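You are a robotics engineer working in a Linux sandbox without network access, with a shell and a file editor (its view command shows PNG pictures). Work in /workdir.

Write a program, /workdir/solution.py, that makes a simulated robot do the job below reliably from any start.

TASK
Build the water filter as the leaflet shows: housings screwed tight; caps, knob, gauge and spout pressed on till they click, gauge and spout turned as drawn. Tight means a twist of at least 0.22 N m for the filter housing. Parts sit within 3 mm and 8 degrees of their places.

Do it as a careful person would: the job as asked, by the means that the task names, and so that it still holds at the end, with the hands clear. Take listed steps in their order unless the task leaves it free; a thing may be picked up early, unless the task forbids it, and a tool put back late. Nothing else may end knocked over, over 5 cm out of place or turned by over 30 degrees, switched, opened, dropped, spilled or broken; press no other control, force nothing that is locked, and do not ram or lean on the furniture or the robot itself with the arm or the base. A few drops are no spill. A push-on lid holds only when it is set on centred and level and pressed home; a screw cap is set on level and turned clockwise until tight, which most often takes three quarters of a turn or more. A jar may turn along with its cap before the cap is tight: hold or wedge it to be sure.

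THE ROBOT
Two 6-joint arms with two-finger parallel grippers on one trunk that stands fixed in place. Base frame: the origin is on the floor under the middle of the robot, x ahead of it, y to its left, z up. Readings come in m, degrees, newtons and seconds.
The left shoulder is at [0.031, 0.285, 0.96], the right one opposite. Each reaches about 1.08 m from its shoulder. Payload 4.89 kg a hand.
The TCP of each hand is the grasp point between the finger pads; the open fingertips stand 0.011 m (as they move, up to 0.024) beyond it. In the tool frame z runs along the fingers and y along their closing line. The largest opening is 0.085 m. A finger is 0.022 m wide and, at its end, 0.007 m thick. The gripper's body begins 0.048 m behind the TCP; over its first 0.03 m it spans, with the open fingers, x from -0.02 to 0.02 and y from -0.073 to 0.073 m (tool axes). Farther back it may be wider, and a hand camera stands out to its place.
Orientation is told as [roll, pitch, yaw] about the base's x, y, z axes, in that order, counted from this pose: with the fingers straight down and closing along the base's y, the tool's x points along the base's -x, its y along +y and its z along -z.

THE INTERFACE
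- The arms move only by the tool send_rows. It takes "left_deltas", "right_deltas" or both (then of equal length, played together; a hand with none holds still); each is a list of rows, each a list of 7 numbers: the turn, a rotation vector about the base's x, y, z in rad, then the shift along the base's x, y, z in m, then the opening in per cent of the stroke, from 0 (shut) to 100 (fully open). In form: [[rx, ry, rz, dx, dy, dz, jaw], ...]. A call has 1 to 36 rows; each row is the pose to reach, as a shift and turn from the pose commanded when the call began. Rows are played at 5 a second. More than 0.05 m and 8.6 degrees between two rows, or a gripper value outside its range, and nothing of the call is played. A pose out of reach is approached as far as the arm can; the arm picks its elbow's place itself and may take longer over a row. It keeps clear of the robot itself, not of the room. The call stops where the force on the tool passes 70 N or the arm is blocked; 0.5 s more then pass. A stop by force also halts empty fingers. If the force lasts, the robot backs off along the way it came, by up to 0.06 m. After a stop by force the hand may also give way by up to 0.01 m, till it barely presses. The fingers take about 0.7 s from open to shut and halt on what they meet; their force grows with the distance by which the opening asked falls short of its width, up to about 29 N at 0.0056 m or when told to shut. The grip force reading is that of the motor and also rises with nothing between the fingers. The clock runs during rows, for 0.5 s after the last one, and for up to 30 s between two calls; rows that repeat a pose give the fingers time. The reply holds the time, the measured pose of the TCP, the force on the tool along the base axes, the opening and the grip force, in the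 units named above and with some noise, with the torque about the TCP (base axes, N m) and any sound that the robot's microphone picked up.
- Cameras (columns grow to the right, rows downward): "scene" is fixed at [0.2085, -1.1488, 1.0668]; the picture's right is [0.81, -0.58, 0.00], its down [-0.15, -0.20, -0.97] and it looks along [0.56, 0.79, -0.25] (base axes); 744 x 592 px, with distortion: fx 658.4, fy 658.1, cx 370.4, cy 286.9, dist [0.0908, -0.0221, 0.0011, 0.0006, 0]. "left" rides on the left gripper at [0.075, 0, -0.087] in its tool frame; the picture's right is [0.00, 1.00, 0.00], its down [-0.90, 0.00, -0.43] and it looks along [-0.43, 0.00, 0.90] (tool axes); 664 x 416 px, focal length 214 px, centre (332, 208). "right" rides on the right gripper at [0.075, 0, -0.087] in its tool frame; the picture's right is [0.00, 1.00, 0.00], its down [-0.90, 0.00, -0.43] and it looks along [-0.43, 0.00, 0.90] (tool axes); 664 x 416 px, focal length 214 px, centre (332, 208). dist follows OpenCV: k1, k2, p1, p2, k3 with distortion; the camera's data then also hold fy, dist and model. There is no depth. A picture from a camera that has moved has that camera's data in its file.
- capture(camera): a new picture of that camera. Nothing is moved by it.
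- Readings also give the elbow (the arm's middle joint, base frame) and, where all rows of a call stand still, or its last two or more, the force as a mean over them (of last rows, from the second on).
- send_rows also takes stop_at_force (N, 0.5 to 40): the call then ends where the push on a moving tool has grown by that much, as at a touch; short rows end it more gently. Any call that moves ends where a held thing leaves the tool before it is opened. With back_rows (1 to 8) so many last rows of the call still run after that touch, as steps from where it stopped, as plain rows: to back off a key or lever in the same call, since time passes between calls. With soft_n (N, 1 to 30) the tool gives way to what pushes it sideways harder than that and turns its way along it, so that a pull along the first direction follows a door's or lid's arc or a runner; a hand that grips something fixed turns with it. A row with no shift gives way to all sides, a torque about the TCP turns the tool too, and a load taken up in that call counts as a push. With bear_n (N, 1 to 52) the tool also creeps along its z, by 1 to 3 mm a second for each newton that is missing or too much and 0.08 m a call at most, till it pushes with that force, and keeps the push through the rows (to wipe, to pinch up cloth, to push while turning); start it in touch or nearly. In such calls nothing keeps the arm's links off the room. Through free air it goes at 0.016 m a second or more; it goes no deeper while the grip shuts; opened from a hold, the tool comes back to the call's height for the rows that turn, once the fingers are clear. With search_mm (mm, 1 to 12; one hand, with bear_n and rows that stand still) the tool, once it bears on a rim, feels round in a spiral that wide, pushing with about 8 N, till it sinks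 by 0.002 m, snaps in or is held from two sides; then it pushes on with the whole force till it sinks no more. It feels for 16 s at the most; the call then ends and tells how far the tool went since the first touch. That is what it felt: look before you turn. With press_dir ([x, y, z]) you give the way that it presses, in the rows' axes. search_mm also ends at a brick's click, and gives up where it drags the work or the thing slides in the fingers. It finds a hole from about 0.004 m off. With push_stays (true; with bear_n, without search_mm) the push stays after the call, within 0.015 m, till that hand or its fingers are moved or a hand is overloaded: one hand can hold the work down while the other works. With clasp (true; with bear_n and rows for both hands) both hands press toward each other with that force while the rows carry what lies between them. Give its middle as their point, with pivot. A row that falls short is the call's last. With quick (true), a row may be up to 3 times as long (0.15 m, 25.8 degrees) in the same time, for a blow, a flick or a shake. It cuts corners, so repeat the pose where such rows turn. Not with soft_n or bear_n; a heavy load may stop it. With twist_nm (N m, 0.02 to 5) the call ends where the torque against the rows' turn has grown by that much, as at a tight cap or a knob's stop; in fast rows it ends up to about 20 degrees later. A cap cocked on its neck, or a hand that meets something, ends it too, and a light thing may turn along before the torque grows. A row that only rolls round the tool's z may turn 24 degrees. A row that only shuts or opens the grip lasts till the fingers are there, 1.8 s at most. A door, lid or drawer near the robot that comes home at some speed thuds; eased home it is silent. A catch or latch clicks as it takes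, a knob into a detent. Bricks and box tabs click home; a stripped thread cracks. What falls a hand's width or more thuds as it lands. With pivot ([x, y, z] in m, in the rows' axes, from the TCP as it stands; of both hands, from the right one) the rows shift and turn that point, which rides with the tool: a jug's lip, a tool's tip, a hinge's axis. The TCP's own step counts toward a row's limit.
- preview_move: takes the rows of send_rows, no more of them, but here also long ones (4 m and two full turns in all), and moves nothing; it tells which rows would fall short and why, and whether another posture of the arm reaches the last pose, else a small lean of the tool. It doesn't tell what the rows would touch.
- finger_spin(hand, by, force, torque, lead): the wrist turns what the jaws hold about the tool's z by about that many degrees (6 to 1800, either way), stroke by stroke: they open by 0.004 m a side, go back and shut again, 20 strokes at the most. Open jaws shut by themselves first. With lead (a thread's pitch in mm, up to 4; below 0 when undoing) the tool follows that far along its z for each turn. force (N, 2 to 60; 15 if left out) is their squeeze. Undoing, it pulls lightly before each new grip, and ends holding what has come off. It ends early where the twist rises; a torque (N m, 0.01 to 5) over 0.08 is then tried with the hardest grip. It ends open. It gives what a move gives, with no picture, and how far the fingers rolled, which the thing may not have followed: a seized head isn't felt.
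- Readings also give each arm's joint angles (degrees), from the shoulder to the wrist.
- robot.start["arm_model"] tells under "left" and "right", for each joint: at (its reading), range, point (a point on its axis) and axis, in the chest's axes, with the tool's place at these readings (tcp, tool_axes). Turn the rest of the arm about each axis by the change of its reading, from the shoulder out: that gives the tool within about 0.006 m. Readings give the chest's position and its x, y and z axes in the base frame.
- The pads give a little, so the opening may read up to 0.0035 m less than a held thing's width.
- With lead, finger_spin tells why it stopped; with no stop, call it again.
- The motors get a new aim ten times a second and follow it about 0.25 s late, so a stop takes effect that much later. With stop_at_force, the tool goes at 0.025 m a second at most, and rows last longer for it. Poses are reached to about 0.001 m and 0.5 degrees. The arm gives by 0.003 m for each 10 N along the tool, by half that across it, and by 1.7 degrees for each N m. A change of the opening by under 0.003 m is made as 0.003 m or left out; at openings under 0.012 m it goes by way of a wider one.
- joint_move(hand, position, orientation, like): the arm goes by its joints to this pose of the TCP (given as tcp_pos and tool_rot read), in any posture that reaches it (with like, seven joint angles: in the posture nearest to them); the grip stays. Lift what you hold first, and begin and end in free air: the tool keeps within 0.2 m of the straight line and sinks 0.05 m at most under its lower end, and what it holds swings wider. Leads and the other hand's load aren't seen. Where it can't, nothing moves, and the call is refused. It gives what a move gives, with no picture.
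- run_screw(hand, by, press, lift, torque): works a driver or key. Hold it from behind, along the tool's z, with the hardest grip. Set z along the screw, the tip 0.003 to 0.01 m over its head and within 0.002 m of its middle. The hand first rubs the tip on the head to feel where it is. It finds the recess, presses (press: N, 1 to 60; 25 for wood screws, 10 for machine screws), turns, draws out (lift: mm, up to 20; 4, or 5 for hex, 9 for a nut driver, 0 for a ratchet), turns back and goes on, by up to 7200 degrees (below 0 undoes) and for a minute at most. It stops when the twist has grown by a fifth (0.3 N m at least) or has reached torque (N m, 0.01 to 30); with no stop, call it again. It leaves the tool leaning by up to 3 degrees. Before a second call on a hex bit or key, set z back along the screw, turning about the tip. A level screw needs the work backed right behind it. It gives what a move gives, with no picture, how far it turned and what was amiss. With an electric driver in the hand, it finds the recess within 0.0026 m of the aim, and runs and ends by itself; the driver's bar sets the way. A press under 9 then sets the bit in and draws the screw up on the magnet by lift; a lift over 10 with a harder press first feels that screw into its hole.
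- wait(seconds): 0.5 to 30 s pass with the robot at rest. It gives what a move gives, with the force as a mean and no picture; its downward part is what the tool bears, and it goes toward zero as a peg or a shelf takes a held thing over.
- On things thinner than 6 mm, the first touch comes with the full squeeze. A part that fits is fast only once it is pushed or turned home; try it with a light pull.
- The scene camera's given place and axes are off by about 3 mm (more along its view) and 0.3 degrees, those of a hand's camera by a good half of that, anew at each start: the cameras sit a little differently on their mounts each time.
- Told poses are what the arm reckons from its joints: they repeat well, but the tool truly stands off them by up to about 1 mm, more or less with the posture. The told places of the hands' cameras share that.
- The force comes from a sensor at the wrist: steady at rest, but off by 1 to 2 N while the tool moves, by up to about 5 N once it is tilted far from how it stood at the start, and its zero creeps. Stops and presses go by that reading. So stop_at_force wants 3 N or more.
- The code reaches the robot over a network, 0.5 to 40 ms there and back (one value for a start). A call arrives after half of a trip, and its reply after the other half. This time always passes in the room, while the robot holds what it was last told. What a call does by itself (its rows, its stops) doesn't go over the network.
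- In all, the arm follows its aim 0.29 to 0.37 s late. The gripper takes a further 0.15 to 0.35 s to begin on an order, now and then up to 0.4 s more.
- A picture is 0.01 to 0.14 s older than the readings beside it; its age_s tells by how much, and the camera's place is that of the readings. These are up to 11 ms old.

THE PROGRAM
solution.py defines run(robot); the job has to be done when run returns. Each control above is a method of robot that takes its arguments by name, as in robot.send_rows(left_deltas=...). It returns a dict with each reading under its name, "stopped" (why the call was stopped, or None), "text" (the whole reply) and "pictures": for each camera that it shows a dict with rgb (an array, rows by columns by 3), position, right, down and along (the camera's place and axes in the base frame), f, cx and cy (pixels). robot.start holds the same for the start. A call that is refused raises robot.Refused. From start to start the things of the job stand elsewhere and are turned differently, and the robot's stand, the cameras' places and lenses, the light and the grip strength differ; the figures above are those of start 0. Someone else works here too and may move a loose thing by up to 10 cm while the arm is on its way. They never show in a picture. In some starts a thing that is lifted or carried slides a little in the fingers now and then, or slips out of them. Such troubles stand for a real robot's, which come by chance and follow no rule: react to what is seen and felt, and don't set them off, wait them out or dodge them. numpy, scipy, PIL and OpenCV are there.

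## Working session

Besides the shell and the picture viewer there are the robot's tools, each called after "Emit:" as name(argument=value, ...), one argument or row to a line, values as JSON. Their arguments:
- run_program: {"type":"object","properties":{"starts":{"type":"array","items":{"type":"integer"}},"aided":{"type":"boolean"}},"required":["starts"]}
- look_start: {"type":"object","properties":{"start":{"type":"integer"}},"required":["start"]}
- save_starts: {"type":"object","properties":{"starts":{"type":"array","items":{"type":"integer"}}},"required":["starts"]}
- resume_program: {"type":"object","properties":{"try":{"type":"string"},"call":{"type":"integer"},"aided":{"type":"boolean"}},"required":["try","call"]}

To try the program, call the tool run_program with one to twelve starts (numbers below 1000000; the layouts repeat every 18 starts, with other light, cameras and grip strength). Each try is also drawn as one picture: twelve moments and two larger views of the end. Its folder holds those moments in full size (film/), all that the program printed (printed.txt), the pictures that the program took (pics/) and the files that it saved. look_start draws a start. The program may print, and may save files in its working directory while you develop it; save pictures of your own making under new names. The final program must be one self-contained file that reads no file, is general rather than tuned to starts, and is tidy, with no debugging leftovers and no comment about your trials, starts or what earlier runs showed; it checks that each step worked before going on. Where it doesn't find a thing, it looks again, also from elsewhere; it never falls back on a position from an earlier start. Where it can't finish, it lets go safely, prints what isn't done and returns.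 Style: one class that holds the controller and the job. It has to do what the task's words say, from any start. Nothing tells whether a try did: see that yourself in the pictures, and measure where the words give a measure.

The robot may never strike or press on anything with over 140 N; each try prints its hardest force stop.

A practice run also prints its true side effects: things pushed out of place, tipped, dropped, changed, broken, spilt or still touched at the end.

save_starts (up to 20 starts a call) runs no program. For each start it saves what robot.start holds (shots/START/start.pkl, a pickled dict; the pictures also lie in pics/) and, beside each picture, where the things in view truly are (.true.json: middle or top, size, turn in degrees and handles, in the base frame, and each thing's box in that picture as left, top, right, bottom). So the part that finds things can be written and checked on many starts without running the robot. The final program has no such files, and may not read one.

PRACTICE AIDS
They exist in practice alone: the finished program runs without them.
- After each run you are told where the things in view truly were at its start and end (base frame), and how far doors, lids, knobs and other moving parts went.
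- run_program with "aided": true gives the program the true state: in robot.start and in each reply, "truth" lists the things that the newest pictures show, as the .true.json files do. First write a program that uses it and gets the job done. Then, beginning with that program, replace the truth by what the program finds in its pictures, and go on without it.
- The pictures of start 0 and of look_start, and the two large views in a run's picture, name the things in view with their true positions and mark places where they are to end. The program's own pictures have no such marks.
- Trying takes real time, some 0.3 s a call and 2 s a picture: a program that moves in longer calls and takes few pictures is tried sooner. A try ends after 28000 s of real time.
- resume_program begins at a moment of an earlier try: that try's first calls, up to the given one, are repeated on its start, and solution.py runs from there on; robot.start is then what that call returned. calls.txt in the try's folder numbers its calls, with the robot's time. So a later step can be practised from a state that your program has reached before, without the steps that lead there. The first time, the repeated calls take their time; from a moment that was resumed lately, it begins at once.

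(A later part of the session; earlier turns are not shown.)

```bash
cd /workdir && sed -n 1,420p src/c_class.py
```

```text
class FilterBuilder:
    """The controller and the job.

    One hand works at a time. A part is 'loose', 'started' on its thread, 'placed' or, once that has been seen,
    'done'. A setback that can be made good is raised as a RuntimeError, and a lost thing as a LookupError.
    """

    def __init__(self, robot):
        self.robot = robot
        self.reply = robot.start
        self.hand = 'left'
        self.opening = STROKE
        self.held = None
        self.idle_force = self.idle_torque = np.zeros(3)
        self.mounts = {}
        self.base = None
        self.tops = self.ground = np.full(MAP.shape[:2], DECK)
        self.back = np.inf
        self.homes = []
        self.rails = []
        self.liked_yaw = 0
        self.parts = [Record(number=number, name=name, kind=kind, colour=colour, socket=socket, state='loose',
                             seat=pose([*place, height - TABLE], yaw=yaw), pose=None, grip=None, home=None,
                             left_at=None, radius=np.inf, leads=[], doubts=[], pushes=0)
                      for number, (name, kind, colour, socket, place, height, yaw) in enumerate(STEPS)]

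    def log(self, *words):  #D
        with open('log.txt', 'a') as f:  #D
            print('%6.1f %5.0f' % (self.reply.get('time', 0), time.process_time()), *words, file=f)  #D
  #D
    def note(self, tag, part, score, matrix, view=None, shapes=None):  #D
        centre = middle(part.kind, matrix) if part else apply(matrix, [0, 0, 0.026])  #D
        truth = [t for t in self.truth or [] if norm(np.array(t['centre']) - centre) < 0.04 and  #D
                 (part.name.strip(' 123').split()[-1] if part else 'base') in t['name']]  #D
        told = ''  #D
        if truth:  #D
            t = min(truth, key=lambda t: norm(np.array(t['centre']) - centre))  #D
            told = 'err %s yaw %.0f tilt %s' % (np.round(1000 * (centre - t['centre']), 1), t['yaw'], t['tilt'])  #D
        self.log('  ', tag, '%.2f' % score, np.round(1000 * centre, 1), 'tilt %.1f yaw %.1f' % (tilt(matrix), heading(matrix)), told)  #D
        if view is not None:  #D
            image = cv2.resize((255 * (view.rgb[..., ::-1] / 255.0) ** 0.6).astype(np.uint8), None, fx=3, fy=3, interpolation=cv2.INTER_CUBIC)  #D
            for shape in shapes or [placed(part.kind.shape, matrix)]:  #D
                pixels, _, seen = outline(view, shape)  #D
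                for x, y in np.clip(pixels[seen] * 3 + 1, -999, 9999).round().astype(int).tolist():  #D
                    cv2.circle(image, (x, y), 1, (0, 255, 0), -1)  #D
            x, y = np.clip(project(view, centre) * 3, [250, 250], [1742, 998]).astype(int)  #D
            cv2.imwrite('d_%06.1f_%s_%s.jpg' % (self.reply.get('time', 0), part.name.replace(' ', ''), tag), image[y - 250:y + 250, x - 250:x + 250])  #D
  #D
    def tell(self, part, start, goal, best):  #D
        kind = part.kind  #D
        self.log('   plan', best.hand, 'cost %.1f' % best.cost, 'lean %.0f' % (180 - tilt(best.grip)), 'yaw %.0f -> %.0f' % (heading(start @ best.grip), heading(goal @ best.spin @ best.grip)), (1000 * best.grip[:3, 3]).round(1), 'gaps %.0f %.0f' % (1000 * self.gap(hand_boxes(kind.to_grip), (start @ best.grip)[None], part)[0], 1000 * self.gap(hand_boxes(kind.to_free), (goal @ best.spin @ best.grip)[None], part)[0]))  #D
  #D
    def restore(self):  #D
        import base64, pickle, zlib  #D
        d, poses, done = pickle.loads(zlib.decompress(base64.b64decode(TEST['state'])))  #D
        vars(self).update({k: np.array(v) if k in ('base', 'tops', 'ground') else v for k, v in d.items()})  #D
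        self.mounts = {k: np.array(v) for k, v in self.mounts.items()}  #D
        self.rails, self.homes, self.truth = [np.array(r) for r in self.rails], [np.array(r) for r in self.homes], None  #D
        for part, place in zip(self.parts, poses): part.pose = part.home = np.array(place)  #D
        for part in self.parts[:done]: part.state, part.pose = 'done', self.base @ part.seat  #D
        part = self.parts[done]  #D
        part.grip = grip_on(part.kind, 0)  #D
        self.lose(part)  #D
        np.save('ground.npy', self.ground)  #D
        self.get_free()  #D
        self.check_base()  #D
  #D
    def inject(self, part, start, end):  #D
        if not hasattr(self, 'rng'):  #D
            self.rng, self.dropped = np.random.default_rng(int(1e4 * self.robot.start['left_tcp_pos'][0]) + TEST.get('seed', 0)), set()  #D
        if apart(start, end)[0] > 0.1 and part.name not in self.dropped:  #D
            self.dropped.add(part.name)  #D
            if self.rng.random() < TEST.get('drop', 0) and any(w in part.name for w in TEST.get('which', [''])):  #D
                count = int(np.clip(1.5 * max(apart(start, end)[0] / 0.045, apart(start, end)[1] / 7) + 1, 4, 35))  #D
                times = np.arange(1, count + 1) / count  #D
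                tools = between(self.hand, start, end, times ** 2 * (3 - 2 * times))[0]  #D
                first = int(self.rng.uniform(0.05, 0.6) * count)  #D
                rows = [[*Rotation.from_matrix(t[:3, :3] @ start[:3, :3].T).as_rotvec().tolist(), *(t - start)[:3, 3].tolist(), 0.0 if n < first else 100 * part.kind.to_free / STROKE] for n, t in enumerate(tools[:first + 3])]  #D
                self.reply = self.robot.send_rows(**{f'{self.hand}_deltas': rows})  #D
                self.opening = part.kind.to_free  #D
                self.log('INJECTED DROP', part.name, self.tool()[:3, 3].round(3), self.reply.get('heard'))  #D
                self.lose(part)  #D
                raise RuntimeError('it slipped out of the fingers')  #D
  #D
    # The job

    def build(self):
        try:
            self.get_bearings()
            for part in self.parts:
                if TEST:  #D
                    if 'groups' in TEST: TEST['only'], TEST['which'] = TEST['groups'][int(1e4 * abs(self.robot.start['right_tcp_pos'][0])) % len(TEST['groups'])]  #D
                    if any(w in part.name for w in TEST.get('only', [''])) and self.reply['time'] < TEST.get('until', 1e9):  #D
                        try:  #D
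                            self.install(part)  #D
                        except (RuntimeError, LookupError) as trouble:  #D
                            self.log('GAVE UP', part.name, trouble)  #D
                            print('GAVE UP', part.name, trouble)  #D
                            self.get_free()  #D
                    continue  #D
                self.install(part)
        except (RuntimeError, LookupError, self.robot.Refused) as trouble:
            print(f'Stopped: {trouble}.')
            self.log('STOPPED', trouble)  #D
        try:
            self.get_free()
            self.park()
        except (RuntimeError, self.robot.Refused) as trouble:
            print(f'The {self.hand} hand could not be parked: {trouble}.')
        left = [part.name for part in self.parts if part.state != 'done']
        print('Not done: ' + ', '.join(left) + '.' if left else 'The water filter is built.')
        self.log('END', left)  #D

    def install(self, part):
        """Works on a part till it is seen in its place; later tries turn the hand other ways."""
        upset = False
        for yaw in 2 * (0, 0, 0, 50, -50, 90, -90):
            self.log('==', part.name)  #D
            self.tries = getattr(self, 'tries', []) + [part.name]  #D
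            if TEST and (self.tries.count(part.name) > 6 or self.reply['time'] > TEST.get('until', 1e9) + 150): break  #D
            self.liked_yaw = yaw
            try:
                if upset:
                    upset = False
                    self.get_free()
                    self.check_base()
                if part.state == 'loose':
                    self.fetch(part)
                if part.state == 'started':
                    self.screw(part)
                if part.state == 'placed':
                    self.confirm(part)
                if part.state == 'done':
                    return
            except RuntimeError as setback:
                print(f'{part.name}: {setback}.')
                self.log('SETBACK', setback)  #D
                upset = True
        raise RuntimeError(f'the {part.name} could not be fitted')

    def fetch(self, part):
        """Takes a loose part to its socket or, if that can't be done in one go, a step nearer to it."""
        views = self.inspect(part)
        plan = self.plan(part, part.pose, self.entry_pose(part), direct=True)
        if plan:
            self.tell(part, part.pose, self.entry_pose(part), plan)  #D
            self.pick(part, plan, views)
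            self.insert(part, plan)
        else:
            self.rearrange(part, views)

    def entry_pose(self, part):
        """Where the hand takes a part: a housing to the top of the thread, a seal over the rim of its neck."""
        return raised(self.base @ part.seat, {'screw': THREAD_TRAVEL, 'drop': 0.025}.get(part.kind.finish, 0))

    def sight_seated(self, part, views):
        """Whether the views show a part in its place, and by how much it is turned there."""
        kind, seat = part.kind, self.base @ part.seat
        sway = 1 if kind.period == 360 else 3
        yaws = np.arange(-kind.period / 2, kind.period / 2) if kind.period and kind is not GAUGE else [0]
        start = scan(views, kind.shape, [seat @ pose(yaw=yaw) for yaw in yaws], np.zeros((1, 3)))
        spread = [2, 2, 1, sway, sway, 4 if kind.period else 0]
        score, found = align(views, kind.shape, start, pose(middle(kind, seat)), spread, (4, 3, 2, 1.5))
        if kind is GAUGE:
            found = read_dial(views, found)
        self.note('confirm%d' % len(views), part, score, found, views[-1])  #D
        local = inv(seat) @ found
        askew = wrap(heading(local), kind.period) if kind.period else 0
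        self.log('      seat off', (1000 * local[:3, 3]).round(1), 'askew %.1f' % askew)  #D
        if kind.period == 360: self.log('   askew %.1f' % askew)  #D
        seated = score > kind.least - 0.13 and norm(local[:3, 3]) < 0.0025 and tilt(local) < 6
        if kind is SEAL: self.log('   hangs', len(views), low_side(views, seat), WAYS, seated, [(t['tilt'], round(1000 * t['centre'][2])) for t in self.truth or [] if 'seal' in t['name'] and norm(t['centre'] - seat[:3, 3]) < .03])  #D
        return seated and (kind is not SEAL or low_side(views, seat) is None), askew

    def take_hold(self, part, plan, views):
        kind, before = part.kind, part.pose
        self.use(plan.hand)
        lift = self.lift_over(part, before @ plan.grip)
        self.travel(raised(before @ plan.grip, lift), kind.to_grip)
        close = self.look()
        if part.state == 'loose':
            self.leave(part, before)
            if not self.sight(part, [*views, close]) or match([close], placed(kind.shape, part.pose)) < kind.least / 2:
                raise RuntimeError('it is no longer where it was')
            if apart(before, part.pose)[1] > 15:
                raise RuntimeError('it lies otherwise than it seemed')
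        tool = part.pose @ plan.grip
        self.move(raised(tool, lift - 0.008))
        self.tare()
        self.move(tool, step=0.006, stop_at_force=6)
        if self.tool()[2, 3] - tool[2, 3] > 0.002:
            raise RuntimeError('the fingers met something on the way down')
        self.ease()
        self.squeeze(part)
        part.grip = inv(part.pose) @ self.tool()

    def pick(self, part, plan, views):
        """Grips a part, lifts it a little and, if it is under the spout's arch or rubs on a thing, takes it aside."""
        self.take_hold(part, plan, views)
        height = part.kind.entry + HOVER if self.on_base(part.pose[:3, 3]) else 0.025
        self.move(raised(self.tool(), height), step=0.015)
        shifts = sorted(lattice(50, 10), key=norm)
        tools = np.array([pose(shift) @ self.tool() for shift in shifts])
        gaps = self.gap(part.kind.box, tools @ inv(part.grip))
        if gaps[0] < 0.002:
            gaps = np.minimum(gaps, self.gap(hand_boxes(part.kind.width), tools))
            self.log('   aside', shifts[np.argmax((gaps > 0.008) & reachable(self.hand, tools))])  #D
            self.move(tools[np.argmax((gaps > 0.008) & reachable(self.hand, tools))], step=0.01)

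    def insert(self, part, plan):
        kind = part.kind
        for _ in range(3):
            goal = self.line_up(part, lambda: self.entry_pose(part) @ plan.spin, kind.entry, on_base=True)
            if self.push_home(part, goal):
                break
            self.ease()
            self.move(raised(self.tool(), kind.entry + HOVER - self.height_over(part, goal)), step=0.015)
        else:
            raise RuntimeError('it does not go home')
        if kind.finish == 'screw':
            part.pose, part.state = goal, 'started'
            return
        part.pose, part.state = self.base @ part.seat, 'placed'
        self.release()
        self.withdraw(part)

    def height_over(self, part, goal):
        return (self.tool() - goal @ part.grip)[2, 3]

    def lower(self, part, goal, enough):
        """Lowers the held part onto its goal, and feels for the way in if it stops more than enough short."""
        kind = part.kind
        if any(w in part.name for w in TEST.get('offset', [])) and not hasattr(part, 'misaimed'):  #D
            part.misaimed = np.random.default_rng(int(self.reply['time'] * 10)).uniform(0, 7)  #D
            goal = pose(0.0016 * np.array([np.cos(part.misaimed), np.sin(part.misaimed), 0])) @ goal @ pose(yaw=2 * (kind is GRID))  #D
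            self.log('MISAIM', np.cos(part.misaimed).round(2), np.sin(part.misaimed).round(2))  #D
            self.move(raised(goal @ part.grip, kind.entry + HOVER))  #D
        if any(w in part.name for w in TEST.get('twist', [])) and not hasattr(part, 'twisted'):  #D
            part.twisted, goal = True, goal @ pose(yaw=12)  #D
            self.move(raised(goal @ part.grip, kind.entry + HOVER))  #D
        if kind is GRID:
            return self.tap_in(part, goal)
        self.move(raised(goal @ part.grip, -0.014 if kind is SEAL else -0.004), step=0.005, stop_at_force=5)
        self.log('   lowered: short %.1f' % (1000 * self.height_over(part, goal)), self.reading('force'))  #D
        if kind is not SEAL and self.height_over(part, goal) > enough:
            self.bear(10, search_mm=4)
            self.log('   searched: short %.1f' % (1000 * self.height_over(part, goal)), self.reading('force'))  #D
            self.ease(sideways=True)
            if kind.period == 360 and part.state == 'loose' and self.height_over(part, goal) < enough:
                self.aim(part)

    def aim(self, part):
        """Turns the gauge or the spout, which may have rolled in the fingers, on its post till it points as drawn."""
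        for _ in range(3):
            self.sight_held(self.look())
            found = self.tool() @ inv(part.grip)
            askew = wrap(heading(found) - heading(self.base @ part.seat))
            self.log('   aim: askew %.1f' % askew)  #D
            tool = nudged(self.tool(), [0, 0, 0, 0, 0, -askew], pose(found[:3, 3]))
            if abs(askew) < 2.5 or self.gap(hand_boxes(part.kind.to_free), tool[None])[0] < 0.001:
                return
            self.move(tool, twist_nm=0.5)

    def tap_in(self, part, goal):
        """Lowers the grid in small steps and, where it meets the rim of the tray, moves it away from the touch."""
        for yaw in (0, 0, 0, 0, 2, 2, -2, -2):
            tool = goal @ pose(yaw=yaw) @ part.grip
            self.move(raised(tool, part.kind.entry + 0.003))
            self.tare()
            for depth in range(5):
                self.play([raised(tool, part.kind.entry - depth / 1000)] * 3)
                push = (self.reading('force') - self.idle_force)[2]
                self.log('      step', depth, '%.1f' % push, (self.reading('wrist_torque') - self.idle_torque).round(3))  #D
                if push > 1.5:
                    break
            else:
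                return self.move(raised(tool, -0.004), step=0.002, stop_at_force=3.5)
            touch = np.cross(UP, self.reading('wrist_torque') - self.idle_torque) / push
            self.log('   tapped: short %.1f' % (1000 * self.height_over(part, goal)), (1000 * touch).round())  #D
            goal = pose(-0.001 * touch / max(norm(touch), 0.015)) @ goal
            self.move(raised(tool, part.kind.entry + 0.003))

    def push_home(self, part, goal):
        """Sets the held part into its socket and, if it is one to be pressed on, presses till it clicks."""
        if part.kind.finish != 'press':
            self.lower(part, goal, 0.002)
            return self.height_over(part, goal) < 0.002
        self.lower(part, goal, 0.006)
        for force in (18, 26, 34):
            if part.state == 'loose' and -0.004 < self.height_over(part, goal) < 0.006:
                self.bear(force)
                self.log('   pressed', force, 'short %.1f' % (1000 * self.height_over(part, goal)), self.reading('force'), part.state)  #D
        return part.state == 'placed' or self.is_fast()

    def is_fast(self):
        """Whether the held part stays where it is in a light pull."""
        self.ease()
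        start = self.tool()
        self.play([raised(start, 0.003)] * 4)
        pull = (self.idle_force - self.reading('force'))[2]
        self.log('   pull %.1f' % pull)  #D
        self.play([start] * 2)
        return pull > 1.5

    def confirm(self, part):
        """Checks in one picture or, if in doubt, in three that the part sits in its place, and helps if it does not."""
        kind, views = part.kind, [self.look()]
        seated, askew = self.sight_seated(part, views)
        if not seated or abs(askew) > 3.5:
            views += [self.look_at(part, self.liked_yaw + yaw) for yaw in (-40, 40)]
            self.sight_base(views)
            seated, askew = self.sight_seated(part, views)
        if (seated or kind.finish == 'press') and abs(askew) < 6:
            part.state = 'done'
        elif kind.finish == 'press':
            self.turn_true(part, askew)
        elif kind is SEAL and part.pushes < 4 and (yaw := low_side(views, part.pose)) is not None:
            self.push_down(part, yaw)
        else:
            if kind.finish != 'screw':
                part.state, part.pushes = 'loose', 0
                self.leave(part, part.pose)
            raise RuntimeError('it is not seen in its place')

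    def turn_true(self, part, askew):
        """Grips the gauge or the spout again and turns it on its post till it points as drawn."""
        seat = self.base @ part.seat
        part.pose = seat @ pose(yaw=askew)
        goal = part.pose @ pose(yaw=-np.clip(askew, -45, 45))
        plan = self.plan(part, part.pose, goal, direct=True)
        if not plan:
            raise RuntimeError('there is no way to turn it')
        self.tell(part, part.pose, goal, plan)  #D
        self.take_hold(part, plan, [])
        self.move(goal @ part.grip, twist_nm=0.5)
        self.log('   turned', self.reading('force') - self.idle_force, self.reading('wrist_torque') - self.idle_torque)  #D
        self.bear(26)  # a twist can spring the catch
        part.pose = goal
        self.release()
        self.withdraw(part)

    def push_down(self, part, yaw):
        """Wipes the high side of a seal outward off the rim and down, with a finger on either side of the neck."""
        opening, low = 0.0485, part.pose @ pose(yaw=yaw)
        part.pushes += 1
        choices = []
        for hand, lean, turn in product(SIDES, range(-24, 25, 4), range(-40, 41, 10)):
            tips = (0.0055 + 0.011 * abs(np.sin(np.radians(lean)))) * UP
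            grips = np.array([tool_pose(tips, pitch=lean, yaw=turn + side) for side in (-90, 90)])
            tools = low @ grips @ pose(-fingertip(opening) * UP)
            for cost, tool in zip(self.costs(hand, part, tools, opening, lift=0.03), tools):
                choices.append((cost + abs(lean) / 8 + abs(turn) / 10 + (hand != self.hand), hand, tool))
        cost, hand, tool = min(choices, key=lambda choice: choice[0])
        if cost == np.inf:
            raise RuntimeError('no hand can push it down')
        self.use(hand)
        self.travel(pose(0.006 * low[:3, 0] + 0.021 * UP) @ tool, opening)
        self.tare()
        self.log('   push', hand, 'cost %.1f' % cost, 'lean %.0f' % (180 - tilt(tool)), 'turn %.0f' % wrap(heading(tool) - heading(low) + 90, 180))  #D
        for goal in (raised(tool, 0.009), tool):
            self.move(goal, step=0.003, stop_at_force=14)
            self.log('   pushed down', (1000 * (self.tool() - tool)[2, 3]).round(1), self.reading('force') - self.idle_force)  #D
        self.opening += 0.008
        self.move(raised(self.tool(), 0.04), step=0.02)

    def rearrange(self, part, views):
        """Sets a part down elsewhere, a step nearer to a pose from which it can be fitted."""
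        kind, seat = part.kind, self.entry_pose(part)
        spots = self.free_spots(part) if self.can_grip(part) else []
        for (lean, spin), spot in product(kind.rests[:3 if tilt(part.pose) > 45 else 1], spots):
            choices = []
            stands = self.stands(part, [spot])
            leaning = [pose(spot) @ lying(kind, lean, spin, yaw) for yaw in range(0, 360, 30)]
            for rest in leaning if lean > 8 else stands:
                plan = lean < tilt(part.pose) + 45 and self.plan(part, part.pose, rest)
                then = plan and self.plan(part, rest, seat if lean < 8 else stands[0] if lean < 135 else rest, lean < 8)
                if then:
                    choices.append((plan.cost + then.cost, plan, rest))
            if choices:
                _, plan, rest = min(choices, key=lambda choice: choice[0])
                self.log('   rearrange', round(tilt(rest)), rest[:3, 3].round(3), round(heading(rest)), len(choices))  #D
                self.tell(part, part.pose, rest, plan)  #D
                self.pick(part, plan, views)
                return self.set_down(part, rest @ plan.spin)
        self.make_room(part)

    def can_grip(self, part, without=()):
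        """Whether a hand can grip a part where it lies, if these other parts were away."""
        poses = [other.pose for other in without]
        for other in without:
            other.pose = None
        plan = self.plan(part, part.pose, part.pose)
        for other, place in zip(without, poses):
            other.pose = place
        return bool(plan)

    def neighbours(self, part, reach):
        """The loose parts that come later and lie within reach of a part, the nearest first."""
        def distance(other):
            return norm((apply(other.pose, other.kind.hull) - middle(part.kind, part.pose))[:, :2], axis=1).min()
        known = [other for other in self.parts[part.number + 1:] if other.pose is not None]
        return sorted((other for other in known if distance(other) < reach), key=distance)

    def make_room(self, part):
        """Moves one of the neighbours that keep the hand from a part."""
        near = [other for other in self.neighbours(part, 0.09) if self.can_grip(other)]
        for group in [[other] for other in near] + [near] * (len(near) > 1):
            if self.can_grip(part, without=group):
                self.log('   make room:', group[0].name)  #D
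                return self.rearrange(group[0], self.inspect(group[0]))
        raise RuntimeError('there is no way to grip it')

    def stands(self, part, spots):
        """Poses in which a part stays upright: on the spots or, for the spout, on its peg and turned to the open."""
        if part.kind is SPOUT:
            stands = [pose(part.home[:3, 3], yaw=yaw) for yaw in range(0, 360, 30)]
            others = self.obstacles(part)[:, :2]
            return sorted(stands, key=lambda stand: norm(others - apply(stand, [0, 0.05, 0])[:2], axis=1).min())[-5:]
        over = 0.006 * UP * (part.kind is SEAL)  # the fingertips stand out under a seal
        return [pose(spot + over) @ lying(part.kind, 0, yaw=heading(self.entry_pose(part)) + yaw)
```

```bash
cd /workdir && sed -n 421,790p src/c_class.py
```

```text
                for spot in spots for yaw in ((0, 90, 180, 270) if part.kind.period else (0,))]

    def set_down(self, part, goal):
        on_peg = part.kind is SPOUT and tilt(goal) < 8
        self.line_up(part, lambda: goal, part.kind.entry if on_peg else 0.005, on_base=False)
        if on_peg:
            self.lower(part, goal, 0.004)
        else:
            self.move(raised(goal @ part.grip, -0.01), step=0.003, stop_at_force=3.5)
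        part.pose = self.tool() @ inv(part.grip)
        self.leave(part, part.pose)
        self.release()
        self.withdraw(part)

    def put_aside(self, part):
        """Puts a held part back where it stood or, if that was no good place, upright on a free spot."""
        goals = np.array([part.pose] + [stand @ spin for stand in self.stands(part, self.free_spots(part))
                                        for spin in SPINS[:9 if part.kind.period else 36]])
        costs = self.costs(self.hand, part, goals @ part.grip, part.kind.to_free, lift=0.03)
        costs[0] += 9 if self.on_base(part.pose[:3, 3]) or tilt(part.pose) > 8 else -2
        self.set_down(part, goals[costs.argmin()])

    def get_free(self):
        """Puts aside what the hand holds, or else lets go of it, and lifts the hand clear."""
        part = self.held
        if part and part.state == 'loose':
            try:
                self.put_aside(part)
            except RuntimeError:
                if self.held:
                    self.move(raised(self.tool(), -0.17), step=0.006, stop_at_force=4)
                    part.pose = None
                    self.leave(part, self.tool() @ inv(part.grip))
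        self.release()
        if self.tool()[2, 3] < 0.89:
            self.move(self.within_reach(raised(self.tool(), 0.9 - self.tool()[2, 3])), step=0.025)

    def leave(self, part, place):
        """Notes where a part was last known, so that it is looked at closely and, if need be, sought round there."""
        part.left_at, part.radius, part.leads = middle(part.kind, place), 0.17, []

    def lose(self, part):
        """Notes that the held part is gone; one that fell over its socket is first looked for there."""
        self.held = None
        if part.state == 'loose':
            seat, part.pose = self.base @ part.seat, None
            self.leave(part, self.tool() @ inv(part.grip))
            if norm((part.left_at - seat[:3, 3])[:2]) < 0.012:
                falls_home = part.kind.finish in ('set', 'drop')
                part.pose, part.state = (seat, 'placed') if falls_home else (self.entry_pose(part), 'loose')

    # Screwing

    def screw(self, part):
        """Turns a housing clockwise, stroke by stroke, till it bears the twist that is asked."""
        hand, start = self.plan_strokes(part)
        snug = False
        for _ in range(20):
            if not self.held:
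                self.grip_again(part, hand, start)
                self.tare()
                self.squeeze(part)
            axis = pose(part.pose[:3, 3])
            if snug and self.tighten(axis):
                part.pose, part.state = self.base @ part.seat, 'placed'
                self.release()
                self.withdraw(part)
                return
            arc = axis @ np.array([pose(yaw=-5 * n) for n in range(1, 34)]) @ inv(axis) @ self.tool()
            arc = arc[:np.argmin([*np.isfinite(self.costs(self.hand, part, arc, HOUSING.to_free)), False])]
            if len(arc) > 2:
                before = heading(self.tool())
                snug = bool(self.play(arc, bear_n=4, press_dir=[0, 0, -1], twist_nm=0.15))
                turned = wrap(before - heading(self.tool()) - 90) + 90
                self.log('   stroke', self.hand, round(turned), snug, self.reading('tcp_pos'), self.reading('force'), self.reading('wrist_torque'))  #D
                part.pose[2, 3] = max(part.pose[2, 3] - THREAD_PITCH * turned / 360, TABLE + part.seat[2, 3])
            self.release()
        raise RuntimeError('it does not get tight')

    def grip_again(self, part, hand, grip):
        """Brings the open fingers round a housing, at the start of a stroke."""
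        part.pose = pose(part.pose[:3, 3]) @ pose(yaw=heading(self.base))
        tool = part.pose @ grip
        if hand == self.hand and apart(tool, self.tool())[0] < 0.012 and abs(tilt(tool) - tilt(self.tool())) < 3:
            self.move(tool)
        else:
            self.withdraw(part)
            self.use(hand)
            self.travel(raised(tool, self.lift_over(part, tool)), HOUSING.to_grip)
            self.sight_base([self.look()])
            part.pose[:2, 3] = self.entry_pose(part)[:2, 3]
            self.move(part.pose @ grip, step=0.006, stop_at_force=6)

    def tighten(self, axis):
        for _ in range(14):
            self.play([axis @ pose(yaw=-2) @ inv(axis) @ self.tool()])
            self.log('   tighten %.3f' % (self.reading('wrist_torque') - self.idle_torque)[2], self.reply.get('heard'))  #D
            if abs(self.reading('wrist_torque') - self.idle_torque)[2] >= TIGHT:
                return True
        return False

    def plan_strokes(self, part):
        """The hand, and its first grip, that can turn the housing farthest with the least lean."""
        choices = []
        for hand, lean in product(SIDES, (0, -8, -16, -24)):
            grips = SPINS @ grip_on(HOUSING, lean)
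            seat = self.base @ part.seat
            free = np.isfinite(self.costs(hand, part, seat @ grips, HOUSING.to_grip, lift=0.05))
            for first, grip in enumerate(grips):
                length = np.argmin([*free[first - np.arange(18)], False])
                worth = length + lean / 4 + 3 * (hand == self.hand) - abs(wrap(heading(seat @ grip) - 80)) / 360
                if length > 3:
                    choices.append((worth, hand, grip))
        if not choices:
            raise RuntimeError('no hand can turn it')
        return max(choices, key=lambda choice: choice[0])[1:]

    # Planning

    def base_shape(self):
        """The edges that show on the base as it is now: its open sockets and the parts on it."""
        done = [part for part in self.parts if part.state == 'done']
        housed = [part.seat[0, 3] for part in done if part.kind is HOUSING]
        shapes = [placed(part.socket, pose([*part.seat[:2, 3], 0])) for part in self.parts
                  if part.socket is not None and part.state != 'done']
        shapes += [placed(part.kind.shape, part.seat) for part in done
                   if not (part.kind is CARTRIDGE or part.kind is RING) or part.seat[0, 3] not in housed]
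        return np.vstack(shapes)

    def on_base(self, points, margin=0.0):
        return (abs(apply(inv(self.base), points)[..., :2]) < DECK_HALF + margin).all(-1)

    def obstacles(self, but=None):
        """Points on all that stands on the table; the space under the spout's arch counts as taken."""
        bodies = [np.zeros((0, 3)), *self.rails]
        for part in self.parts:
            if part.socket is not None and self.base is not None:
                bodies.append(apply(self.base, hull_of(part.socket) + [*part.seat[:2, 3], 0]))
            if part.pose is not None and part is not but and part is not self.held:
                bodies.append(apply(part.pose, part.kind.hull))
                if part.kind is SPOUT:
                    bodies += [bodies[-1][::3] - drop * UP for drop in (0.03, 0.06, 0.09)]
        return np.vstack(bodies)

    def ground_at(self, points):
        cells = np.clip(((points[..., :2] - MAP[0, 0]) / CELL).round().astype(int), 0, np.array(MAP.shape[:2]) - 1)
        return self.ground[cells[..., 0], cells[..., 1]]

    def headroom(self, boxes, frames):
        """How far the boxes stay over the ground and before the things at the back of the table."""
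        points = corners(boxes).reshape(-1, 3) @ frames[:, :3, :3].transpose(0, 2, 1) + frames[:, None, :3, 3]
        before = self.back + 0.5 * (points[..., 2] - TABLE) - points[..., 0]
        return np.minimum(points[..., 2] - self.ground_at(points), before).min(1)

    def gap(self, boxes, frames, but=None):
        """How far the boxes stay from the parts and the sockets."""
        points = self.obstacles(but)
        swept = corners(boxes).reshape(-1, 3) @ frames[:, :3, :3].transpose(0, 2, 1) + frames[:, None, :3, 3]
        near = ((points > swept.min((0, 1)) - 0.03) & (points < swept.max((0, 1)) + 0.03)).all(1)
        return distance_to_boxes(points[near], boxes, frames)

    def costs(self, hand, part, tools, opening, lift=0.0):
        """How awkward each tool pose is for gripping or freeing a part; infinite where it can't be."""
        opened, shut = hand_boxes(opening), hand_boxes(part.kind.width)
        fine = reachable(hand, tools) & reachable(hand, raised(tools, lift))
        fine &= (abs(tools[:, 2, 1]) < 0.45) & (tools[:, 2, 2] < -0.5)
        fine &= self.headroom(np.vstack([opened[:2], shut[:2]]), tools) > part.kind.graze
        fine &= self.headroom(opened[2:], tools) > 0.008
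        gaps = np.zeros(len(tools))
        opened[:2, 1, 2] += part.kind.graze - 0.002  # the fingertips may come as near to a thing as to the ground
        if fine.any():
            gaps[fine] = self.gap(opened, tools[fine], but=part)
        costs = 300 * np.maximum(0.012 - gaps, 0) + abs(heading(tools) - self.liked_yaw) / 150
        costs += 10 * abs(tools[:, 2, 1]) + 1 + tools[:, 2, 2]
        return np.where(gaps > 0.002, costs, np.inf)

    def plan(self, part, start, goal, direct=False):
        """The best hand and grip to take a part from a start to a goal, and how it is then turned there.

        A direct plan leads into the part's socket, for which the hand may only lean a little.
        """
        kind, options = part.kind, []
        if kind is SPOUT and abs(start[2, 0]) > 0.7 > abs(start[2, 1]):
            kind = FLAT_SPOUT
        elif kind is TRAY and tilt(start) > 135:
            kind = UPTURNED_TRAY
        elif kind is CAP and abs(start[2, 2]) + abs(goal[2, 2]) < 0.3:  # it may also be taken by its two ends
            grip = pose(kind.height / 2 * UP, roll=90) @ pose((0.003 - fingertip(kind.height)) * UP)
            options = [(6, hand, grip @ pose(yaw=yaw)) for hand in SIDES for yaw in (0, 180)]
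        variants = [(0, 12 * n) if kind is SEAL else (4.5 * n, 0) for n in (0, 1, -1, 2, -2)]
        if direct:
            variants = variants[:1 if kind is SEAL else 3]
        for hand, lean, back, (aside, roll) in product(SIDES, range(-180, 180, 5), range(0, 9, 2), variants):
            slant = max(abs(abs(lean) - tilt(matrix)) for matrix in (start, goal))
            depth = kind.depth - back / 1000
            reach = kind.pinch - depth * np.cos(np.radians(lean)) - 0.011 * abs(np.sin(np.radians(lean)))
            if slant < 58 and (abs(lean) < 31 or not direct) and depth > kind.least_depth and reach >= kind.floor:
                effort = slant / 10 + back / 2 + 1000 * max(min(kind.depth, 0.001) - depth, 0) + abs(aside) / 3
                effort += (hand != self.hand) / 2
                options.append((effort, hand, grip_on(kind, lean, back / 1000, aside / 1000, roll)))
        sides, alike = kind.sides, np.arange(0, 36, kind.period // 10 or 1)
        ends = (sides[:, None] + alike) % 36
        over = kind.entry + HOVER + 0.02
        lift = max(kind.height - kind.pinch + 0.04, goal[2, 3] + over - start[2, 3])
        best = Record(cost=np.inf)
        for effort, hand, grip in sorted(options, key=lambda option: option[0]):
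            if effort >= best.cost:
                break
            grips = SPINS @ grip
            picks = self.costs(hand, part, start @ grips[sides], kind.to_grip, lift)
            if effort + picks.min() >= best.cost:
                continue
            places = self.costs(hand, part, goal @ grips, kind.to_free, over)
            totals = effort + picks[:, None] + places[ends]
            side, turn = np.unravel_index(totals.argmin(), totals.shape)
            if totals.min() < best.cost:
                best = Record(cost=totals.min(), hand=hand, grip=grips[sides[side]], spin=SPINS[alike[turn]])
        return best if best.cost < np.inf else None

    def free_spots(self, part):
        """A few level places among the parts' first places, far from everything and near this part."""
        spots = np.dstack([MAP, self.ground])[::4, ::4].reshape(-1, 3)
        border = cv2.convexHull(np.float32(self.homes))
        spots = spots[[cv2.pointPolygonTest(border, (x, y), False) > 0 for x, y, _ in spots.tolist()]]
        around = self.ground_at(spots[:, None] + np.vstack([ring_of(0.015, 0), ring_of(0.035, 0, 16)]))
        spots = spots[(around == spots[:, 2:]).all(1) & (spots[:, 2] <= BOARD)]
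        room = np.array([norm(self.obstacles(part)[:, :2] - spot[:2], axis=1).min() for spot in spots])
        worth = np.minimum(room, 0.11) - 0.08 * norm(spots - part.pose[:3, 3], axis=1)
        chosen, taken = [], [part.pose[:3, 3]] if tilt(part.pose) < 8 else []
        for index in np.argsort(-worth):
            if room[index] > 0.035 and all(norm(spots[index] - other) > 0.07 for other in chosen + taken):
                chosen.append(spots[index])
        return chosen[:6]

    def lift_over(self, part, tool):
        """How far a tool that grips the part has to rise till its fingers are well over it."""
        tips = apply(tool, corners(hand_boxes(part.kind.width)[:2]))
        return apply(part.pose, part.kind.hull)[:, 2].max() + 0.02 - tips[..., 2].min()

    def within_reach(self, tool, span=0.8):
        """The pose, drawn toward the shoulder as far as is needed to reach it."""
        inward = np.array([0.06, 0.42 * SIDES[self.hand], tool[2, 3]]) - tool[:3, 3]
        tools = np.array([pose(portion * inward) @ tool for portion in np.arange(0, 0.4, 0.005)])
        return tools[np.argmax(reachable(self.hand, tools, span, 180))]

    # Seeing

    def look(self):
        shot = self.robot.capture(camera=self.hand)
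        self.truth = shot.get('truth')  #D
        __import__('pickle').dump(dict(tool=self.tool(), width=self.reading('gripper_width'), hand=self.hand, mounts=self.mounts, base=self.base, truth=self.truth, back=self.back, homes=self.homes, rails=self.rails, held=self.held and self.held.name, parts=[{k: v for k, v in vars(p).items() if k not in ('kind', 'socket')} for p in self.parts]), open('k_%06.1f.pkl' % self.reply.get('time', 0), 'wb'))  #D
        view = make_view(shot['pictures'][self.hand], self.tool(), self.reading('gripper_width'))
        view.hand = self.hand
        return remounted(view, self.mounts.get(self.hand, np.zeros(6)))

    def look_at(self, part, yaw):
        points = apply(part.pose, part.kind.hull)
        place = np.array([*points.mean(0)[:2], max(points[:, 2].max(), BOARD + part.kind.height) + 0.05])
        if abs(place[1] - self.base[1, 3]) > 0.19:
            self.use('left' if place[1] > self.base[1, 3] else 'right')
        return self.look_from(place, yaw)

    def look_from(self, place, yaw):
        """A picture with the open hand at this place or, if there is no room, higher up."""
        for lift in np.arange(0, 0.2, 0.015):
            tool = self.within_reach(tool_pose(place + lift * UP, pitch=-10, yaw=yaw) @ pose([0.01, 0, 0]))
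            body = hand_boxes(STROKE), tool[None]
            if min(self.gap(*body)[0], self.headroom(*body)[0]) > 0.02:
                break
        self.travel(tool, STROKE)
        return self.look()

    def look_round(self, yaw):
        """Pictures of the whole table."""
        views = []
        for hand in sorted(SIDES, key=lambda hand: hand != self.hand):
            self.use(hand)
            for x, y in SURVEY[hand]:
                self.travel(self.within_reach(tool_pose([x, y, 0.912], pitch=-10 * (yaw == 0), yaw=yaw)), STROKE)
                views.append(self.look())
        return views

    def get_bearings(self):
        """Finds the base, measures on it how the hand cameras sit, maps the table and finds the parts."""
        if 'state' in TEST: return self.restore()  #D
        for yaw in (0, 50, -50):
            views = self.look_round(yaw)
            if self.find_base(views):
                break
        else:
            raise LookupError('the base was not found')
        for hand in sorted(SIDES, key=lambda hand: hand != self.hand):
            self.calibrate(hand)
        views = [remounted(view, self.mounts[view.hand]) for view in views]
        self.map_table(views)
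        self.find_parts(views)
        found = [part for part in self.parts if part.pose is not None]
        self.homes = [part.home[:2, 3] for part in found] + [self.base[:2, 3]]
        self.back = max(x for x, _ in self.homes) + 0.065
        self.find_rails(views)
        np.save('ground.npy', self.ground)  #D

    def find_base(self, views):
        """Takes each likely neck for each of the three in turn, and tries the base at all yaws about it."""
        cells = np.dstack([MAP, np.full(MAP.shape[:2], TABLE)]).reshape(-1, 3)
        necks = [[*found[:2, 3], TABLE] for _, found in search(views, NECK, 'grey', cells, 10, 0, 0)]
        if not necks:
            return False
        shape = self.base_shape()
        starts = [pose(yaw=yaw) @ pose([-u, -v, 0]) for yaw in range(0, 360, 2) for u, v in NECKS]
        start = scan(views, shape[::2], starts, np.array(necks))
        score, base = align(views, shape, start, start, [3, 3, 0, 0, 0, 2], (4, 3, 2, 1.5))
        self.note('base', None, score, base)  #D
        if score > 0.3:
            self.base = base
        return score > 0.3

    def calibrate(self, hand):
        self.use(hand)
        place = apply(self.base, [-0.05 - 0.08 * SIDES[hand], -0.035, 0.145])
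        views = []
        for yaw in np.array([-80, 0, 80]) - 25 * SIDES[hand]:
            self.travel(self.within_reach(tool_pose(place, yaw=yaw)), STROKE)
            views.append(self.look())
        shape = self.base_shape()

        def model(values):
            moved = placed(shape, nudged(self.base, values[:6], self.base))
            return [(remounted(view, values[6:]), moved) for view in views]

        values = fit(model, [3, 3, 0, 0, 0, 3, 3, 3, 4, 0.3, 0.3, 0.3], (8, 6, 5, 4, 3, 2, 1.5, 1.5))
        self.base, self.mounts[hand] = nudged(self.base, values[:6], self.base), values[6:]
        self.note('calibrate %s' % values.round(1), None, np.mean([match([v], s) for v, s in model(values * np.repeat([0, 1], 6))]), self.base)  #D

    def map_table(self, views):
        """Maps the height of the ground: the table, the base's deck and the wooden boards."""
        cells = np.dstack([MAP, np.full(MAP.shape[:2], BOARD)])
        wood = share(views, 'wood', np.zeros((1, 3)), cells.reshape(-1, 3)).reshape(MAP.shape[:2]) > 0.2
        wood = cv2.morphologyEx(np.uint8(wood & ~self.on_base(cells)), cv2.MORPH_OPEN, np.ones((5, 5)))
        boards = np.zeros_like(wood)
        for border in cv2.findContours(wood, cv2.RETR_EXTERNAL, cv2.CHAIN_APPROX_SIMPLE)[0]:
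            rectangle = cv2.minAreaRect(border)
            if min(rectangle[1]) * CELL > 0.12:
                cv2.fillConvexPoly(boards, cv2.boxPoints(rectangle).round().astype(np.int32), 1)
        self.tops = np.where(boards, BOARD, TABLE)
        self.shift_base(self.base)

    def shift_base(self, base):
        """Takes the base, with all that has been put on it, to be in this pose."""
        for part in self.parts:
            if part.state != 'loose':
                part.pose = base @ inv(self.base) @ part.pose
        self.base = base
        self.ground = np.where(self.on_base(np.dstack([MAP, self.tops])), DECK, self.tops)

    def find_rails(self, views):
        """Finds which way the pairs of rails run on which seals lie."""
        places = [part.pose[:3, 3] for part in self.parts
                  if part.kind is SEAL and part.pose is not None and abs(part.pose[2, 3] - RAILS) < 0.004]
        choices = [[placed(RAIL_PAIR, pose(place, yaw=yaw)) for place in places] for yaw in range(180)]
        pairs = max(choices, key=lambda pairs: sum(match(views, pair)[0] for pair in pairs))
        self.rails = [pair[:, :3] for pair in pairs]

    def find_parts(self, views):
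        """Keeps the loose parts that are still seen where they were, and searches for the others."""
        loose = [part for part in self.parts if part.state == 'loose']
        for part in loose:
            if part.pose is not None and settle(views, part.kind, part.pose)[0] < part.kind.least - 0.2:
                self.log('   gone', part.name)  #D
                self.leave(part, part.pose)
```

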